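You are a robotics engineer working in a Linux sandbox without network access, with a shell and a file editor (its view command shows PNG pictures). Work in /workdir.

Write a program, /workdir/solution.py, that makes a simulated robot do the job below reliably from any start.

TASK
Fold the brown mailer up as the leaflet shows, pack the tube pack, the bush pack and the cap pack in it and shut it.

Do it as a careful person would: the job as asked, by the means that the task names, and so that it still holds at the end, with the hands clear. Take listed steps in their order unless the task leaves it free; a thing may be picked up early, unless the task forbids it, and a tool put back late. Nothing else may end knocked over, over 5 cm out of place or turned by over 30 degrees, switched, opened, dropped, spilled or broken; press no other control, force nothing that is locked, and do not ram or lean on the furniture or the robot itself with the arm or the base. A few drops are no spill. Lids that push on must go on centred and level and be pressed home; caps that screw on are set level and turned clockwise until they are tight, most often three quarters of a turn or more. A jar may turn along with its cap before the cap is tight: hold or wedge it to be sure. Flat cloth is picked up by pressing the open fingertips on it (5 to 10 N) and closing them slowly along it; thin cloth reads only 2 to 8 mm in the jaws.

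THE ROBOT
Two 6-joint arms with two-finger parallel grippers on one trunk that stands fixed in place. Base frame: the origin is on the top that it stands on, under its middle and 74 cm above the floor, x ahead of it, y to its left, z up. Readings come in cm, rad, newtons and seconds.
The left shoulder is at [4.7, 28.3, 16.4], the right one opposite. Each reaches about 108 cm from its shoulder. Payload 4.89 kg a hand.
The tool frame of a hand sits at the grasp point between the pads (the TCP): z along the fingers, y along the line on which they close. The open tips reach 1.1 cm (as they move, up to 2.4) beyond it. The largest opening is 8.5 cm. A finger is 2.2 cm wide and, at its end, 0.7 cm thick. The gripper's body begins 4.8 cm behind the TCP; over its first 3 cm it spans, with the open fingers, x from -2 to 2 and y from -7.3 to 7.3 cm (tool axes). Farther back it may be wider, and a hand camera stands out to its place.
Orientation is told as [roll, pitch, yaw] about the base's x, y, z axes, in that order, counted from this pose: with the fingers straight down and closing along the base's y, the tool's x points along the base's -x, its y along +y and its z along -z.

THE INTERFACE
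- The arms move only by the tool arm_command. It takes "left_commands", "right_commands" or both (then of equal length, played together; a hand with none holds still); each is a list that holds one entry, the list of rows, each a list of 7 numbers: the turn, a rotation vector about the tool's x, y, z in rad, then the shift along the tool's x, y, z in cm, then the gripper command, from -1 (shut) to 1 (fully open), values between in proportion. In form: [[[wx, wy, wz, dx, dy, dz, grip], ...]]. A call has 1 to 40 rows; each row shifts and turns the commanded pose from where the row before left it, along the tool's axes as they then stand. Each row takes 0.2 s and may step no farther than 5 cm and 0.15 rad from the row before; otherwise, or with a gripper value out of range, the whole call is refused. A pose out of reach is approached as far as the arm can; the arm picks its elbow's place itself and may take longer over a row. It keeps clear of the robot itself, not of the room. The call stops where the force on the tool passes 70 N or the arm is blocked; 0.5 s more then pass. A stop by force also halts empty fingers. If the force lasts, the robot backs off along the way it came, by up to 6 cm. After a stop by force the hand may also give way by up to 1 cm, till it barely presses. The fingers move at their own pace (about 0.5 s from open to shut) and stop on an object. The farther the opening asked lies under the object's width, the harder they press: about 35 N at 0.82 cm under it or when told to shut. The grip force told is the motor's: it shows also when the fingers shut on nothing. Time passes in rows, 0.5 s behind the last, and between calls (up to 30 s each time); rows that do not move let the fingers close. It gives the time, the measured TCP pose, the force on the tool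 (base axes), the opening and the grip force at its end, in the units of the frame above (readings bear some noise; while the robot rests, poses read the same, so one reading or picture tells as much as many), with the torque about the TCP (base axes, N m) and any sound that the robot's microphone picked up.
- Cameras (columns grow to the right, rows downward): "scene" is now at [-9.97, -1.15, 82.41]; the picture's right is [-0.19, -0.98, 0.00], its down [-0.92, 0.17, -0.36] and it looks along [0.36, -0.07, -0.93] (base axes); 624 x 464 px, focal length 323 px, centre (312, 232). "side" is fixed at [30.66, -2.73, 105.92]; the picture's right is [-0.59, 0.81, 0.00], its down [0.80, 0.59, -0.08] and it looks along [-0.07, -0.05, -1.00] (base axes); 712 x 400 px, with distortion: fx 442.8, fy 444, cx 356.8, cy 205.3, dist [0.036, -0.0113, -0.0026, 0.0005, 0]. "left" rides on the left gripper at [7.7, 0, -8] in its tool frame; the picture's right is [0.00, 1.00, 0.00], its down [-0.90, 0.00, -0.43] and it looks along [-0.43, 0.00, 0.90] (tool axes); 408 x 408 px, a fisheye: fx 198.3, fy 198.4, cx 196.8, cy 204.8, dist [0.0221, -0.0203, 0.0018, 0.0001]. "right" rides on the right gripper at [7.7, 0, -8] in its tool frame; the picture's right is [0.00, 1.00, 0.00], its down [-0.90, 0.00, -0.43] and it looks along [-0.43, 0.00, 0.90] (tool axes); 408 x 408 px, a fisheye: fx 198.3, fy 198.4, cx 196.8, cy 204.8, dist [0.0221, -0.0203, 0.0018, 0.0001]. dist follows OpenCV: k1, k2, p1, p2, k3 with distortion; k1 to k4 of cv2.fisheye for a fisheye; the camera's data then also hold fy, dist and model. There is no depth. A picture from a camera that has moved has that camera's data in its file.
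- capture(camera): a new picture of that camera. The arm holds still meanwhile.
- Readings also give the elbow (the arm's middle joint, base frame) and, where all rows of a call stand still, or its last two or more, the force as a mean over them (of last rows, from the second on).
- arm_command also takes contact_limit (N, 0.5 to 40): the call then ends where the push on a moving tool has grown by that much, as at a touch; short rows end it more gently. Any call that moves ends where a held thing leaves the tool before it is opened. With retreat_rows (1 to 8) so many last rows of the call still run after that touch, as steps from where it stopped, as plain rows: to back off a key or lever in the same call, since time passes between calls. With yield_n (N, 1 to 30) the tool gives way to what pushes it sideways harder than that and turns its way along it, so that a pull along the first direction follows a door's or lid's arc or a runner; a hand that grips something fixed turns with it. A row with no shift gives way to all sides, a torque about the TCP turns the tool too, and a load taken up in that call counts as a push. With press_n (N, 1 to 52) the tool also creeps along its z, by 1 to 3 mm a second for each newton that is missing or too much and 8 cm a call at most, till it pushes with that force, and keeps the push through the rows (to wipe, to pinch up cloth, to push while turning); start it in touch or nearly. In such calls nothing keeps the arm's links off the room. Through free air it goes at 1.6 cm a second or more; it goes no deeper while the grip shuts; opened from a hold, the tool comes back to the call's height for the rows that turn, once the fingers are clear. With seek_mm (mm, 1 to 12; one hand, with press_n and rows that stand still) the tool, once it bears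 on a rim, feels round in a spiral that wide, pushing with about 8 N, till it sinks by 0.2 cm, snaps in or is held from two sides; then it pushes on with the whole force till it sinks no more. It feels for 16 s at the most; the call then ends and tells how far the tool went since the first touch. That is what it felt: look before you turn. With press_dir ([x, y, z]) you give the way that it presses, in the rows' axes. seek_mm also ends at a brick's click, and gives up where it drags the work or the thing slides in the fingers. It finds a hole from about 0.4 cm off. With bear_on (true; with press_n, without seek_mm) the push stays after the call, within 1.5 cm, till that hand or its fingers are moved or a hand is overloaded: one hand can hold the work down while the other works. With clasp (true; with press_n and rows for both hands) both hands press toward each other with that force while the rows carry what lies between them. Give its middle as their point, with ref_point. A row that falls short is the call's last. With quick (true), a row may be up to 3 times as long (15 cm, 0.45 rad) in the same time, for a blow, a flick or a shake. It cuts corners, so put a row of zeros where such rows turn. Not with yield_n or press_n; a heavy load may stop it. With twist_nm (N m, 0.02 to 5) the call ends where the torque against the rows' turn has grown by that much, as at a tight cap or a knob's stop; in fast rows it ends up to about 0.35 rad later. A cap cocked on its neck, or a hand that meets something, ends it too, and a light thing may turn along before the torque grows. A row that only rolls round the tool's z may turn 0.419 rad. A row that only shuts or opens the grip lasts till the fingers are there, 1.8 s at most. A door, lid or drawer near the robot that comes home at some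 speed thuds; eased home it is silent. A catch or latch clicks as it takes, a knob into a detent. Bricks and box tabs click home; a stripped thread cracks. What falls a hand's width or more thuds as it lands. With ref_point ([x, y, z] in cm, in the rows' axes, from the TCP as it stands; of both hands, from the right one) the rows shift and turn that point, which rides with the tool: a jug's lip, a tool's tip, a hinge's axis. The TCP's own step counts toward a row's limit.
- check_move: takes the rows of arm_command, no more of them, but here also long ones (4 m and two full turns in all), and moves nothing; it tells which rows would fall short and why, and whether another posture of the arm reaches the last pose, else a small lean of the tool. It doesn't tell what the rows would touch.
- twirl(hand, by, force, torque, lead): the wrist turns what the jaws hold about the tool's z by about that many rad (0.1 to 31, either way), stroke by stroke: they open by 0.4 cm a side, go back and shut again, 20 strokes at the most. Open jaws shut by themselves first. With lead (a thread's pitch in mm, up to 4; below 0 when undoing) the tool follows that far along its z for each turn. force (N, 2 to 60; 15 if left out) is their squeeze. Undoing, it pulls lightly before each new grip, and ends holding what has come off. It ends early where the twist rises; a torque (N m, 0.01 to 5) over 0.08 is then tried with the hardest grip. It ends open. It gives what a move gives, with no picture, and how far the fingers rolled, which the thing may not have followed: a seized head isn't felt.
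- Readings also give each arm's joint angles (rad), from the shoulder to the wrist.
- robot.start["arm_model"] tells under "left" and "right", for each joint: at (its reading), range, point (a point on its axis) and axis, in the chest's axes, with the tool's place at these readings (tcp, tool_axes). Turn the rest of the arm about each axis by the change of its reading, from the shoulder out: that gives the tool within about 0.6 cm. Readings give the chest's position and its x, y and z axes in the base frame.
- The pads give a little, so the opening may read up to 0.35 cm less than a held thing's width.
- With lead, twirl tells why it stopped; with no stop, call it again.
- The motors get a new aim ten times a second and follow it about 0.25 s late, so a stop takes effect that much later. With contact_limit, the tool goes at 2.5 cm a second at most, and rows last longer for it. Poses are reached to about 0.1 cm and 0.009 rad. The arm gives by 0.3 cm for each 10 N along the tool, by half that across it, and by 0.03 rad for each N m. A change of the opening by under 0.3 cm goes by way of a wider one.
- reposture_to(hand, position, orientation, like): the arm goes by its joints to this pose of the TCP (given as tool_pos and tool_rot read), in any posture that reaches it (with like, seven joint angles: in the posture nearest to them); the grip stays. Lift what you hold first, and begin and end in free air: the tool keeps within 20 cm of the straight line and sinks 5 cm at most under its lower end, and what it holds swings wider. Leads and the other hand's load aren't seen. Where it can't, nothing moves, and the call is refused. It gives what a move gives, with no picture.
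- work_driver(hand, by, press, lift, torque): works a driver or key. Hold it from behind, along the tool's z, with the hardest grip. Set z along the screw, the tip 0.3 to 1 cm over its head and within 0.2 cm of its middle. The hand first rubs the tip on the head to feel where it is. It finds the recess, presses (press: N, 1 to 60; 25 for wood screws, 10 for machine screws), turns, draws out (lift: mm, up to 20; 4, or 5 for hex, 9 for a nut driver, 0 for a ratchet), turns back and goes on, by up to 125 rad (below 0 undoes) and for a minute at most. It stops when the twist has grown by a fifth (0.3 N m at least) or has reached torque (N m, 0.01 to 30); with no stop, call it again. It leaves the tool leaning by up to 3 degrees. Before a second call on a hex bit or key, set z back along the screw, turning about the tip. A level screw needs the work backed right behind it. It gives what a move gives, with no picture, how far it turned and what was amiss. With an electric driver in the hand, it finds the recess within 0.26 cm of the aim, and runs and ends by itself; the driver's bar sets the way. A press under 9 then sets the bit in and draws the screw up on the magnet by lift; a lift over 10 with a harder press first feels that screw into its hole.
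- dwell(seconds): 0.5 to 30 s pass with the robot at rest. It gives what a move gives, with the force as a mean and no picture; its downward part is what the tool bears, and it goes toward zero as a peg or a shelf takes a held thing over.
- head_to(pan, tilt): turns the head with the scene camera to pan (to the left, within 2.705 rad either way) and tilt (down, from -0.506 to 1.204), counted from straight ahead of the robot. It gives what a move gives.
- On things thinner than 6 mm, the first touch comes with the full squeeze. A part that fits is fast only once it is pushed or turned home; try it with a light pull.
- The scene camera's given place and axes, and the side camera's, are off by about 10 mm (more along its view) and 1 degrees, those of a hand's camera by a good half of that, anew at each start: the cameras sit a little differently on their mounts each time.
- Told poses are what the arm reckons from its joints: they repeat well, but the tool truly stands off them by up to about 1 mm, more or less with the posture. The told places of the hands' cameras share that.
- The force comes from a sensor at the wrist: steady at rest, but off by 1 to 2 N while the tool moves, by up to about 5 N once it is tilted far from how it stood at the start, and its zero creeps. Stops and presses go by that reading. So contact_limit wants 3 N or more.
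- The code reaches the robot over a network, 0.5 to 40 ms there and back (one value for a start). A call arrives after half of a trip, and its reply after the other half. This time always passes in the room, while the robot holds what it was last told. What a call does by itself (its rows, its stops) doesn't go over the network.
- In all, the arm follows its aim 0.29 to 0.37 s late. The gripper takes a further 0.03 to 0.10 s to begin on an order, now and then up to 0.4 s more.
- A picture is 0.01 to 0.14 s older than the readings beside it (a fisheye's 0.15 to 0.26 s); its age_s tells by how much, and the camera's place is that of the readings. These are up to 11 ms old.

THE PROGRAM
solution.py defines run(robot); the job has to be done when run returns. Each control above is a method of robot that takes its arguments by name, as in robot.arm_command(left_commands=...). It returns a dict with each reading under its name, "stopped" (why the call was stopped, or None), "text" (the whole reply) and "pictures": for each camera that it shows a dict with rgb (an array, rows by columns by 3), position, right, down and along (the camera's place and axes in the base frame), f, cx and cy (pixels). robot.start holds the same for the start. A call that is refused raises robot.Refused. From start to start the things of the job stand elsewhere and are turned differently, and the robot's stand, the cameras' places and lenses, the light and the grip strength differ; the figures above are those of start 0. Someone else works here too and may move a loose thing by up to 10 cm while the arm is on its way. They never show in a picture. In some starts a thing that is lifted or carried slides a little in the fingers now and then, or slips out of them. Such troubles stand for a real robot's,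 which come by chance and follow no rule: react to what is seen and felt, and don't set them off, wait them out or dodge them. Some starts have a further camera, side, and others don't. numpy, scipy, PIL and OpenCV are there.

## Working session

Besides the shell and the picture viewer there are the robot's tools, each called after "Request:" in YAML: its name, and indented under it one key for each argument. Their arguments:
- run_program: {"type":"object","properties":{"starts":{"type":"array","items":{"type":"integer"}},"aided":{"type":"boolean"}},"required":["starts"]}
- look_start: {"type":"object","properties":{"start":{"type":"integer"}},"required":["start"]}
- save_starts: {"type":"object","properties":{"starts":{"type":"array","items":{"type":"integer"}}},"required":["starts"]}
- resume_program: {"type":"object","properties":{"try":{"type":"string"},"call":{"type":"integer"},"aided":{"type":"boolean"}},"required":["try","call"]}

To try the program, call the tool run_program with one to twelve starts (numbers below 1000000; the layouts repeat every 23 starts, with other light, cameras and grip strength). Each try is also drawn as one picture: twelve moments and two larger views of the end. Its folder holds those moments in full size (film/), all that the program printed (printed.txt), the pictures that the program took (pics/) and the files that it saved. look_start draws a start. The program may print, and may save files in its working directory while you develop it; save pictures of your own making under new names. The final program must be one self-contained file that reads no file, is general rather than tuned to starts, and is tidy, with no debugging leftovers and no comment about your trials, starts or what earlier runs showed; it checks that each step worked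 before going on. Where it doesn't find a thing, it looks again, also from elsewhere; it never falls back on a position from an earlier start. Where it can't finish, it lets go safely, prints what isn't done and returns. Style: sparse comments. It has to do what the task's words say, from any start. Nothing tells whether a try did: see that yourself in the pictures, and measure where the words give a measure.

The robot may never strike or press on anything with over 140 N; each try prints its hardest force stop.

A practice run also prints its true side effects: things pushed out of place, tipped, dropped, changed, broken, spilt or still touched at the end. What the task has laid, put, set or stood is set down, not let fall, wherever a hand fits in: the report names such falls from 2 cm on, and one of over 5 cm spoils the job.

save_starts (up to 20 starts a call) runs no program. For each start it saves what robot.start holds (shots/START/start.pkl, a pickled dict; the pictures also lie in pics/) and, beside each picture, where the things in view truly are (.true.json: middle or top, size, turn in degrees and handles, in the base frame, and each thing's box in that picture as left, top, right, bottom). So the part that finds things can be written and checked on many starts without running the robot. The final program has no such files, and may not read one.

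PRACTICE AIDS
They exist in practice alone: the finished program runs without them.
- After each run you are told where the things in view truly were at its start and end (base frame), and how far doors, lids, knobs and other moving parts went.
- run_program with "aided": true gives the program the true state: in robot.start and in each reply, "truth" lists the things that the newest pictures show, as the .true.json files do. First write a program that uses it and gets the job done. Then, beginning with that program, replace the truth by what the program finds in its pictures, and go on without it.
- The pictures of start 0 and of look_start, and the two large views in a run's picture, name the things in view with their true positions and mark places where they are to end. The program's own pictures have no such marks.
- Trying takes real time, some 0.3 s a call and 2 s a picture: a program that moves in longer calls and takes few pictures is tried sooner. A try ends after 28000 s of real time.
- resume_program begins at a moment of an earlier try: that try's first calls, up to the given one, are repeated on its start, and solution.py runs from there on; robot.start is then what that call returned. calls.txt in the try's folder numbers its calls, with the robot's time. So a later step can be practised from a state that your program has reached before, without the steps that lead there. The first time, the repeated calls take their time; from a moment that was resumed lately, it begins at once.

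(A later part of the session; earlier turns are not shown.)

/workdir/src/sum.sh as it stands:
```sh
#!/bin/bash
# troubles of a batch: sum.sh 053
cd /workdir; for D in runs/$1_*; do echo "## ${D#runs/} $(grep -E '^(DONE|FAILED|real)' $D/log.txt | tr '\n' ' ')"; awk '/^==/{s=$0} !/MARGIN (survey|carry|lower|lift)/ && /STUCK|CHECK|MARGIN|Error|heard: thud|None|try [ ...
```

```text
truly, at the end (base frame, cm): brown mailer middle [17.6, -0.1, 0.2], turned 91.0 degrees; tube pack middle [13.6, 0.0, 1.2], turned -89.0 degrees; brown mailer inside top [17.2, -0.1, 0.3], turned 91.0 degrees; bush pack middle [18.7, -4.4, 1.2], turned -90.0 degrees; cap pack middle [18.7, 4.3, 1.2], turned -87.0 degrees; brown mailer left wall top middle [17.8, -10.1, 6.7], turned to 87.0 degrees (shut 90.0, open 0.0); brown mailer left front ear middle [21.4, -10.0, 3.5], turned to 89.5 degrees (shut 90.0, open 0.0); brown mailer right wall top middle [17.4, 10.0, 6.7], turned to 83.2 degrees (shut 90.0, open 0.0); brown mailer right front ear middle [21.0, 10.0, 3.5], turned to 89.5 degrees (shut 90.0, open 0.0); brown mailer left outer wall middle [17.8, -10.4, 3.4], turned to 89.5 degrees (shut 90.0, open 0.0); brown mailer left inner wall middle [17.8, -9.7, 3.5], turned to 92.4 degrees (shut 90.0, open 0.0); brown mailer left lid wing middle [17.4, -9.3, 4.1], turned to 89.0 degrees (shut 90.0, open 0.0); brown mailer right outer wall middle [17.4, 10.3, 3.4], turned to 89.6 degrees (shut 90.0, open 0.0); brown mailer right inner wall middle [17.5, 9.6, 3.5], turned to 96.1 degrees (shut 90.0, open 0.0); brown mailer right lid wing middle [17.0, 9.2, 4.1], turned to 89.0 degrees (shut 90.0, open 0.0); brown mailer left back ear middle [14.4, -10.1, 3.4], turned to 89.5 degrees (shut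 90.0, open 0.0)
truly, parts that move: brown mailer left front ear turns from 90 (shut) to 0 (open) degrees: -0 at the start, -23.4 to 148 on the way, 89.5 at the end; brown mailer front wall turns from 90 (shut) to 0 (open) degrees: 0 at the start, -18 to 146.6 on the way, 84 at the end; brown mailer left outer wall turns from 90 (shut) to 0 (open) degrees: -0 at the start, -2.2 to 91.1 on the way, 89.5 at the end; brown mailer left wall top turns from 90 (shut) to 0 (open) degrees: 0 at the start, -0.3 to 90 on the way, 87 at the end; brown mailer left inner wall turns from 90 (shut) to 0 (open) degrees: 0 at the start, 0 to 144.7 on the way, 92.4 at the end; brown mailer left back ear turns from 90 (shut) to 0 (open) degrees: 0 at the start, -0.4 to 131.2 on the way, 89.5 at the end; brown mailer right front ear turns from 90 (shut) to 0 (open) degrees: -0 at the start, -23.4 to 149.7 on the way, 89.5 at the end; brown mailer back wall turns from 90 (shut) to 0 (open) degrees: -0 at the start, -0.1 to 137.3 on the way, 87.4 at the end

start 467: the program ran to its end; ended at 643 s after 349 calls; force stops 0; side effects: none; picture: runs/060_start467/film.png
truly, at the start (base frame, cm): brown mailer middle [18.9, -4.8, 0.2], turned 104.0 degrees; tube pack middle [20.3, -44.9, 0.9], turned -119.0 degrees; brown mailer inside top [18.5, -4.9, 0.3], turned 104.0 degrees; bush pack middle [18.7, 25.1, 0.9], turned 15.0 degrees; cap pack middle [5.9, 22.8, 0.9], turned -15.0 degrees
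truly, at the end (base frame, cm): brown mailer middle [17.9, 0.0, 0.2], turned 90.0 degrees; tube pack middle [13.8, 0.0, 1.2], turned 90.0 degrees; brown mailer inside top [17.5, 0.0, 0.3], turned 90.0 degrees; bush pack middle [18.8, 4.3, 1.2], turned 92.0 degrees; cap pack middle [19.0, -4.7, 1.2], turned -89.0 degrees; brown mailer left wall top middle [17.9, -10.1, 6.7], turned to 90.2 degrees (shut 90.0, open 0.0); brown mailer right wall top middle [17.8, 10.0, 6.7], turned to 88.2 degrees (shut 90.0, open 0.0); brown mailer left front ear middle [21.5, -10.0, 3.5], turned to 89.5 degrees (shut 90.0, open 0.0); brown mailer right front ear middle [21.4, 10.0, 3.5], turned to 89.5 degrees (shut 90.0, open 0.0); brown mailer left outer wall middle [17.9, -10.4, 3.4], turned to 89.5 degrees (shut 90.0, open 0.0); brown mailer right outer wall middle [17.8, 10.3, 3.4], turned to 89.5 degrees (shut 90.0, open 0.0); brown mailer left inner wall middle [17.9, -9.7, 3.5], turned to 89.3 degrees (shut 90.0, open 0.0); brown mailer left lid wing middle [17.5, -9.3, 4.1], turned to 88.9 degrees (shut 90.0, open 0.0); brown mailer right inner wall middle [17.8, 9.6, 3.5], turned to 91.2 degrees (shut 90.0, open 0.0); brown mailer right lid wing middle [17.4, 9.2, 4.1], turned to 89.0 degrees (shut 90.0, open 0.0); brown mailer left back ear middle [14.5, -10.1, 3.4], turned to 89.5 degrees (shut 90.0, open 0.0)
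truly, parts that move: brown mailer left front ear turns from 90 (shut) to 0 (open) degrees: -0 at the start, -25.2 to 147.3 on the way, 89.5 at the end; brown mailer left outer wall turns from 90 (shut) to 0 (open) degrees: -0 at the start, -0 to 90.4 on the way, 89.5 at the end; brown mailer left wall top turns from 90 (shut) to 0 (open) degrees: 0 at the start, -0.2 to 93.3 on the way, 90.2 at the end; brown mailer right front ear turns from 90 (shut) to 0 (open) degrees: -0 at the start, -25.2 to 148.5 on the way, 89.5 at the end; brown mailer left inner wall turns from 90 (shut) to 0 (open) degrees: 0 at the start, 0 to 143.6 on the way, 89.3 at the end; brown mailer front wall turns from 90 (shut) to 0 (open) degrees: 0 at the start, -16.5 to 147.2 on the way, 84.5 at the end; brown mailer right wall top turns from 90 (shut) to 0 (open) degrees: 0 at the start, -0.1 to 94.1 on the way, 88.2 at the end; brown mailer right inner wall turns from 90 (shut) to 0 (open) degrees: 0 at the start, 0 to 144 on the way, 91.2 at the end

start 476: the program ran to its end; ended at 725 s after 407 calls; force stops 0; side effects: none; picture: runs/060_start476/film.png
truly, at the start (base frame, cm): brown mailer middle [21.5, -15.2, 0.2], turned 123.0 degrees; tube pack middle [27.4, -60.0, 0.9], turned -138.0 degrees; brown mailer inside top [21.1, -15.4, 0.3], turned 123.0 degrees; bush pack middle [23.0, 16.7, 0.9], turned 20.0 degrees; cap pack middle [9.1, 16.1, 0.9], turned 86.0 degrees; brown mailer front wall middle [29.2, -10.3, 0.2], turned to 0.0 degrees (shut 90.0, open 0.0); brown mailer left front ear middle [35.9, -21.0, 0.2], turned to -0.0 degrees (shut 90.0, open 0.0); brown mailer right front ear middle [22.3, 0.3, 0.2], turned to -0.0 degrees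 (shut 90.0, open 0.0); brown mailer left outer wall middle [28.8, -26.7, 0.2], turned to -0.0 degrees (shut 90.0, open 0.0); brown mailer right outer wall middle [14.2, -3.7, 0.2], turned to -0.0 degrees (shut 90.0, open 0.0); brown mailer left wall top middle [30.7, -29.7, 0.2], turned to 0.0 degrees (shut 90.0, open 0.0); brown mailer right wall top middle [12.2, -0.7, 0.2], turned to 0.0 degrees (shut 90.0, open 0.0); brown mailer left inner wall middle [32.6, -32.7, 0.2], turned to 0.0 degrees (shut 90.0, open 0.0); brown mailer back wall middle [13.7, -20.1, 0.2], turned to -0.0 degrees (shut 90.0, open 0.0); brown mailer right inner wall middle [10.3, 2.3, 0.2], turned to 0.0 degrees (shut 90.0, open 0.0); brown mailer left back ear middle [20.6, -30.7, 0.2], turned to 0.0 degrees (shut 90.0, open 0.0)
truly, at the end (base frame, cm): brown mailer middle [17.8, -0.1, 0.2], turned 91.0 degrees; tube pack middle [13.7, -0.4, 1.2], turned 91.0 degrees; brown mailer inside top [17.4, -0.1, 0.3], turned 91.0 degrees; bush pack middle [18.7, 4.4, 1.2], turned -88.0 degrees; cap pack middle [19.0, -4.1, 1.2], turned 90.0 degrees; brown mailer left wall top middle [17.9, -10.2, 6.7], turned to 88.3 degrees (shut 90.0, open 0.0); brown mailer right wall top middle [17.7, 9.9, 6.7], turned to 84.5 degrees (shut 90.0, open 0.0); brown mailer left front ear middle [21.5, -10.1, 3.5], turned to 89.5 degrees (shut 90.0, open 0.0); brown mailer right front ear middle [21.3, 9.9, 3.5], turned to 89.5 degrees (shut 90.0, open 0.0); brown mailer left outer wall middle [17.9, -10.5, 3.4], turned to 89.5 degrees (shut 90.0, open 0.0); brown mailer right outer wall middle [17.7, 10.2, 3.4], turned to 89.6 degrees (shut 90.0, open 0.0); brown mailer left lid wing middle [17.5, -9.4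, 4.2], turned to 89.0 degrees (shut 90.0, open 0.0); brown mailer left inner wall middle [17.9, -9.8, 3.5], turned to 91.0 degrees (shut 90.0, open 0.0); brown mailer right lid wing middle [17.3, 9.1, 4.2], turned to 89.0 degrees (shut 90.0, open 0.0); brown mailer right inner wall middle [17.7, 9.5, 3.5], turned to 94.8 degrees (shut 90.0, open 0.0); brown mailer left back ear middle [14.5, -10.2, 3.4], turned to 89.5 degrees (shut 90.0, open 0.0)
truly, parts that move: brown mailer front wall turns from 90 (shut) to 0 (open) degrees: 0 at the start, -17 to 146.9 on the way, 84.2 at the end; brown mailer left front ear turns from 90 (shut) to 0 (open) degrees: -0 at the start, -24.4 to 151.8 on the way, 89.5 at the end; brown mailer right front ear turns from 90 (shut) to 0 (open) degrees: -0 at the start, -24.4 to 150 on the way, 89.5 at the end; brown mailer left outer wall turns from 90 (shut) to 0 (open) degrees: -0 at the start, -0.1 to 90.5 on the way, 89.5 at the end; brown mailer right outer wall turns from 90 (shut) to 0 (open) degrees: -0 at the start, -1.9 to 90.5 on the way, 89.6 at the end; brown mailer left wall top turns from 90 (shut) to 0 (open) degrees: 0 at the start, -0.3 to 90.5 on the way, 88.3 at the end; brown mailer right wall top turns from 90 (shut) to 0 (open) degrees: 0 at the start, -0.2 to 90.4 on the way, 84.5 at the end; brown mailer left inner wall turns from 90 (shut) to 0 (open) degrees: 0 at the start, 0 to 143.5 on the way, 91 at the end
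```

```bash
cd /workdir/src; sed -i 's#/STUCK|CHECK|MARGIN|Error#!/MARGIN (survey|carry|lower|lift)/ \&\& /STUCK|CHECK|MARGIN|Error#' sum.sh; ./sum.sh 060 9 | cut -c1-140
```

```text
## 060_start245 DONE t=672 real 1489 
  == move the cap pack aside try 0 #11 t=10
      STUCK the cap pack is not in the jaws
  == move the cap pack aside try 1 #28 t=36
  == raise the front wall try 0 #61 t=75
      MARGIN raise_flat+20 right 4 10 0.3 [ 44.1 -10.3   8.2]
## 060_start247 FAILED fold the wings in and shut the lid real 1720 
  == pack the tube pack try 0 #192 t=361
      STUCK the tube pack is not in the jaws
  == pack the tube pack try 1 #211 t=389
      find tube 25 None None
  == pack the cap pack try 1 #303 t=523
  == fold the tuck flap try 0 #325 t=553
      MARGIN fold_tuck+9 right 18 19 0.2 [20.  -4.3 16.8]
      MARGIN fold_tuck+11 right 0 17 0.2 [20.  -4.3 16.8]
  == fold the tuck flap try 1 #346 t=586
## 060_start249 DONE t=632 real 1406 
  == pack the cap pack try 1 #278 t=488
## 060_start250 DONE t=747 real 1587 
## 060_start251 DONE t=630 real 1449 
  == pack the cap pack try 1 #278 t=492
## 060_start252 DONE t=651 real 1481 
  == pack the bush pack try 1 #283 t=486
## 060_start460 FAILED pack the tube pack real 993 
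  == pack the tube pack try 0 #198 t=353
      find tube 24 None None
      STUCK something has moved
      MARGIN withdraw+3 left 3 6 -50.0 [ 23.5 -40.2  13.2]
      STUCK the left hand fell short of its aim
      MARGIN withdraw+3 left 3 6 -50.0 [ 24.1 -40.6  16.4]
      STUCK the left hand fell short of its aim
      MARGIN withdraw+3 left 0 6 -50.0 [ 23.8 -40.1  14.6]
      STUCK the left hand fell short of its aim
## 060_start461 DONE t=657 real 1472 
  == raise the front wall try 0 #11 t=10
      MARGIN raise_flat+20 right 4 10 0.3 [44.2  9.7  8.2]
  == pack the tube pack try 0 #198 t=350
      STUCK the tube pack is not in the jaws
      MARGIN withdraw+3 left 5 6 -0.6 [ 24.3 -39.1  13. ]
      MARGIN park+6 left 0 25 -0.6 [ 24.3 -39.1  13. ]
  == pack the tube pack try 1 #216 t=378
      find tube 26 None None
  == pack the cap pack try 1 #308 t=520
## 060_start463 DONE t=646 real 1442 
## 060_start465 DONE t=762 real 1574 
  == move the tube pack aside try 0 #11 t=10
      STUCK the tube pack is not in the jaws
  == move the tube pack aside try 1 #30 t=39
      STUCK the mailer is not seen as expected
  == pack the tube pack try 0 #302 t=490
      STUCK the tube pack is not in the jaws
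  == pack the tube pack try 1 #322 t=518
      find tube 38 None None
## 060_start467 DONE t=643 real 1470 
## 060_start476 DONE t=725 real 1575 
  == move the bush pack aside try 0 #11 t=10
      STUCK the bush pack is not in the jaws
  == move the bush pack aside try 1 #31 t=47
```

```bash
cd /workdir/src; ls; wc -l *.py; cat core.py
```

```text
brief.sh
core.py
dev.py
fake.py
fk.sh
job.py
job_053.py.bak
job_055.py.bak
last.sh
mk.sh
res.sh
see.py
sum.sh
view.py
view_053.py.bak
x1.py
x2.py
x3.py
x4.py
x5.py
x6.py
  271 core.py
   57 dev.py
   51 fake.py
  956 job.py
   87 see.py
  233 view.py
   52 x1.py
   16 x2.py
   13 x3.py
   25 x4.py
   14 x5.py
   17 x6.py
 1792 total
"""Fold a FEFCO 0427 mailer, pack three small packs in it and shut it. Lengths in cm, angles in degrees."""
import re
from collections import namedtuple
from itertools import product

import cv2
import numpy as np
from scipy.spatial import cKDTree
from scipy.spatial.transform import Rotation as Rot


class Stuck(Exception):
    """A step could not be done."""


def A(*v):
    return np.array(v, float)


def unit(v):
    return np.asarray(v, float) / np.linalg.norm(v)


def cs(deg):
    return np.cos(np.radians(deg)), np.sin(np.radians(deg))


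def rot(axis, deg):
    x, y, z = unit(axis)
    K = np.array([[0, -z, y], [z, 0, -x], [-y, x, 0]])
    c, s = cs(deg)
    return np.eye(3) + s * K + (1 - c) * K @ K


def wrap(deg, period=360):
    return (deg + period / 2) % period - period / 2


X, Y, UP = np.eye(3)
DOWN = np.diag([-1.0, 1.0, -1.0])
SIDE = {'left': 1, 'right': -1}


def other(h):
    return 'left' if h == 'right' else 'right'


def jaws(cm):
    return float(np.clip(cm / 4.25 - 1, -1, 1))


def tip_len(grip):
    return float(np.interp(grip, [-1, -0.5, 0, 0.5, 1], [2.4, 2.33, 2.1, 1.7, 1.1]))


def by_tips(p, R, gap):
    """A pose is (TCP, axes, grip); this one is given by its fingertips."""
    return p - R[:, 2] * tip_len(jaws(gap)), R, jaws(gap)


def shifted(pose, d):
    return pose[0] + d, pose[1], pose[2]


# ---------------------------------------------------------------- arms

LIMITS = np.array([[-2.967, 2.967], [-1.658, 1.955], [0.3, 2.862], [-1.152, 4.765], [-2.967, 2.967], [-3.054, 3.054]])
POST = [(A(0, 0, 0), A(0, 0, 5), 4.5), (A(-7, 0, 10), A(5, 0, 10), 3), (A(-1, 0, 10), A(-14, 0, 75), 2.5)]
BEHIND = [(A(x, -55, 26.5), A(x, 55, 26.5), -1) for x in (-20, -28)]


def posture(h, p, R):
    """Joint angles (elbow up) and link capsules for a tool pose, or None."""
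    mirror = A(1, -SIDE[h], 1)
    z, x = R[:, 2] * mirror, R[:, 0] * mirror
    w, base = p * mirror - 24.22 * z, A(6, -42, 16.4)
    d = w - base
    r2 = d[0] ** 2 + d[1] ** 2 - 13.4 ** 2
    if r2 < 1:
        return None
    q1 = np.arctan2(d[1], d[0]) - np.arctan2(13.4, np.sqrt(r2))
    f, n = A(np.cos(q1), np.sin(q1), 0), A(-np.sin(q1), np.cos(q1), 0)
    q5 = np.arccos(np.clip(z @ n, -1, 1))
    k = np.cross(z, n) / max(np.sin(q5), 1e-6)
    c = w - 10 * k
    a, b = (c - base) @ f, c[2] - base[2]
    cq = (a * a + b * b - 42.5 ** 2 - 39.2 ** 2) / (2 * 42.5 * 39.2)
    if abs(cq) > 1:
        return None
    q3 = np.arccos(cq)
    q2 = np.arctan2(a, b) - np.arctan2(39.2 * np.sin(q3), 42.5 + 39.2 * cq)
    q4 = (q2 + q3 + np.arctan2(k[2], k @ f) - 1.8 + np.pi) % (2 * np.pi) + 1.8 - np.pi
    q6 = np.arctan2(np.cross(-k, x) @ z, -k @ x)
    e = base + 42.5 * (np.sin(q2) * f + np.cos(q2) * UP)
    links = [(base - 10 * UP, base + 2 * UP, 6), (base + 3.8 * n, base + 15.8 * n, 6), (base + 13.8 * n, e + 13.8 * n, 5),
             (e + 2.7 * n, e + 14.7 * n, 5.5), (e + 0.7 * n, c - 12.7 * n, 3.8), (c - 14.7 * n, c - 0.7 * n, 4),
             (c - k, c + 11 * k, 4), (w - 2 * z, w + 12 * z, 4)]
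    return A(q1, q2, q3, q4, q5, q6), [(u * mirror, v * mirror, r) for u, v, r in links]


def hand_capsules(p, R, grip):
    g = (grip + 1) * 2.125
    parts = [((0, -1.5, -12), (0, -1.5, -8), 3), ((0, 1.5, -12), (0, 1.5, -8), 3), ((7.7, 0, -10), (4, 0, -13), 2.2)]
    for s in (-1, 1):
        parts += [((0, s * 4.3, -8), (0, s * (g + 1.8), -3), 1.8),
                  ((0, s * (g + 0.3), -2), (0, s * (g + 0.3), 1.2 - 0.3 * g), 1.1)]
    return [(p + R @ A(*a), p + R @ A(*b), r) for a, b, r in parts]


def capsules(h, pose):
    arm = posture(h, *pose[:2])
    return (arm[1] if arm else []) + hand_capsules(*pose)


def keep_off(h, pose):
    """An arm's capsules, grown by the room that the robot keeps between its arms."""
    return [(a, b, r + 2.7) for a, b, r in capsules(h, pose)]


def gaps(U, V):
    """Clearances between two lists of capsules."""
    a, b, r = (np.array(x)[:, None] for x in zip(*U))
    c, d, q = (np.array(x)[None] for x in zip(*V))
    u, v, w = b - a, d - c, a - c
    uu, vv, uv = (u * u).sum(-1) + 1e-9, (v * v).sum(-1) + 1e-9, (u * v).sum(-1)
    uw, vw = (u * w).sum(-1), (v * w).sum(-1)
    s = np.clip((uv * vw - vv * uw) / (uu * vv - uv * uv + 1e-9), 0, 1)
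    t = np.clip((uv * s + vw) / vv, 0, 1)
    s = np.clip((uv * t - uw) / uu, 0, 1)
    return np.linalg.norm(w + s[..., None] * u - t[..., None] * v, axis=-1) - r - q


def beyond(x, y, z):
    """Distance to the space at the far side of the table in which a leaflet may lean."""
    return max(0.89 * (46 - 0.27 * min(max(abs(y) - 8, 0), 20) - x) + 0.46 * z, z - 26.5)


def margin(h, pose, around=()):
    """Room left (cm) to the joint limits, the robot itself, the table, a leaflet at either side of it, and further capsules."""
    arm = posture(h, *pose[:2])
    if arm is None:
        return -50.0
    q, c = arm[0], arm[1] + hand_capsules(*pose)
    own = gaps(c[5:], c[:5])
    far = min(beyond(*p) - r for a, b, r in c[4:] for p in (a, b))
    return min(20 * np.minimum(q - LIMITS[:, 0], LIMITS[:, 1] - q).min() - 0.6, 20 * (min(q[4], np.pi - q[4]) - 0.3),
               own[:3, :3].min() - 4.3, own[3:, :3].min() - 3.7, own[3:, 4].min() - 3, max(far, 0.15 * far),
               gaps(c, POST + BEHIND + list(around)).min() - 1, min(min(a[2], b[2]) - r for a, b, r in c[4:11]) - 0.5)


class Leg:
    """Straight piece of a tool path; it rolls the way round that keeps the last joint in its range."""

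    def __init__(self, h, a, b):
        self.a, self.b = a, b
        Q = a[1].T @ b[1]
        n = np.cross(UP, Q[:, 2])
        self.swing = n / (np.linalg.norm(n) + 1e-12) * np.arccos(np.clip(Q[2, 2], -1, 1))
        Q = Rot.from_rotvec(-self.swing).as_matrix() @ Q
        self.roll = np.arctan2(Q[1, 0], Q[0, 0])
        if abs(self.roll) > 0.3:
            arms = [posture(h, *self.at(f)[:2]) for f in np.linspace(0, 1, 7)]
            if all(arms) and np.abs(np.diff([q[5] for q, _ in arms])).max() > 3:
                self.roll -= np.copysign(2 * np.pi, self.roll)

    def at(self, f):
        R = Rot.from_rotvec(self.swing * f) * Rot.from_rotvec(UP * self.roll * f)
        return self.a[0] + (self.b[0] - self.a[0]) * f, self.a[1] @ R.as_matrix(), float(self.b[2])

    def rows(self, step, turn):
        need = max(np.linalg.norm(self.b[0] - self.a[0]) / step, np.hypot(np.linalg.norm(self.swing), self.roll) / turn)
        return max(1, int(np.ceil(need - 1e-6)))


def path_margin(h, way, around=(), enough=-49):
    least, rolls = 50, []
    for a, b in zip(way, way[1:]):
        leg = Leg(h, a, b)
        for f in np.linspace(0, 1, leg.rows(4, 0.35) + 1)[1:]:
            pose = leg.at(f)
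            least = min(least, margin(h, pose, around))
            if least < enough:
                return least
            rolls.append(posture(h, *pose[:2])[0][5])
            if np.ptp(rolls[-2:]) > 3:
                return -50
    return least


def commands(path):
    """The first 40 rows along each hand's poses."""
    def row(a, b):
        return [*map(float, Rot.from_matrix(a[1].T @ b[1]).as_rotvec()), *map(float, a[1].T @ (b[0] - a[0])), b[2]]

    return {h + '_commands': [list(map(row, P, P[1:41]))] for h, P in path.items()}


class Bot:
    """Moves the hands along lists of poses and keeps track of what they were told."""

    def __init__(self, robot):
        self.robot, self.last, self.heard = robot, robot.start, ''
        self.cmd = {h: self.pose(h) for h in SIDE}

    def pose(self, h):
        R = Rot.from_euler('xyz', self.last[h + '_tool_rot']).as_matrix() @ DOWN
        return A(*self.last[h + '_tool_pos']), R, jaws(self.opening(h))

    def opening(self, h):
        return self.last[h + '_opening']

    def force(self, h):
        return A(*self.last[h + '_ft_force'])

    def wait(self, seconds):
        self.last = self.robot.dwell(seconds=seconds)
        self.heard += ''.join(re.findall(r'heard:.*', self.last['text']))

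    def over(self, h, pose, z):
        """Way to a pose that crosses over at height z or above."""
        now = self.cmd[h]
        return [shifted(now, UP * max(0, z - now[0][2])), shifted(pose, UP * max(0, z - pose[0][2])), pose]

    def go(self, h, way, **kw):
        self.move({h: way}, **kw)

    def trace(self, ways, step, turn):
        path = {h: [self.cmd[h]] for h in ways}
        for i in range(max(map(len, ways.values()))):
            legs = {h: Leg(h, path[h][-1], way[min(i, len(way) - 1)]) for h, way in ways.items()}
            n = max(leg.rows(step, turn) for leg in legs.values())
            for h, leg in legs.items():
                path[h] += [leg.at(j / n) for j in range(1, n + 1)]
        return path

    def reaches(self, h, way):
        return 'fall short' not in self.robot.check_move(**commands(self.trace({h: way}, 15, 0.7)))['text']

    def move(self, ways, step=5.0, turn=0.145, **kw):
        path = self.trace(ways, step, turn)
        poses = zip(*(path.get(h, [self.cmd[h]] * len(next(iter(path.values())))) for h in SIDE))
        apart = [gaps(*map(capsules, SIDE, pair)).min() for pair in poses]
        if min(apart) < min(0, apart[0] - 0.3):
            raise Stuck('the arms would meet')
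        self.play(path, **kw)
        for h in SIDE:
            p, R, _ = self.pose(h)
            off, load = np.linalg.norm(p - self.cmd[h][0]), max(0, np.linalg.norm(self.force(h)) - 2.5)
            if off > min(2.2, 0.22 + load / 8) or not load and Rot.from_matrix(R.T @ self.cmd[h][1]).magnitude() > 0.02:
                self.cmd[h] = p, R, self.cmd[h][2]
            if off > 2.2 and h in ways:
                raise Stuck('the %s hand fell short of its aim' % h)

    def play(self, path, **kw):
        while (n := min(40, len(next(iter(path.values()))) - 1)) > 0:
            self.last = self.robot.arm_command(**commands(path), **kw)
            self.heard += ''.join(re.findall(r'heard:.*', self.last['text']))
            why = self.last['stopped']
            if not why:
                self.cmd.update({h: P[n] for h, P in path.items()})
                path = {h: P[n:] for h, P in path.items()}
                continue
            n = min(n, int((re.findall(r'row (\d+)', why) or [n])[0]))
            overload = 'passed its limit' in why
            for h in SIDE if overload else path:
                self.cmd[h] = *self.pose(h)[:2], (path[h][n] if h in path else self.cmd[h])[2]
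            if 'held thing' not in why:
                if overload or 'contact_limit' not in kw:
                    raise Stuck('a hand was blocked')
                return
            path = {h: [Leg(h, self.cmd[h], P[n]).at(f / 4) for f in range(4)] + P[n:] for h, P in path.items()}
```

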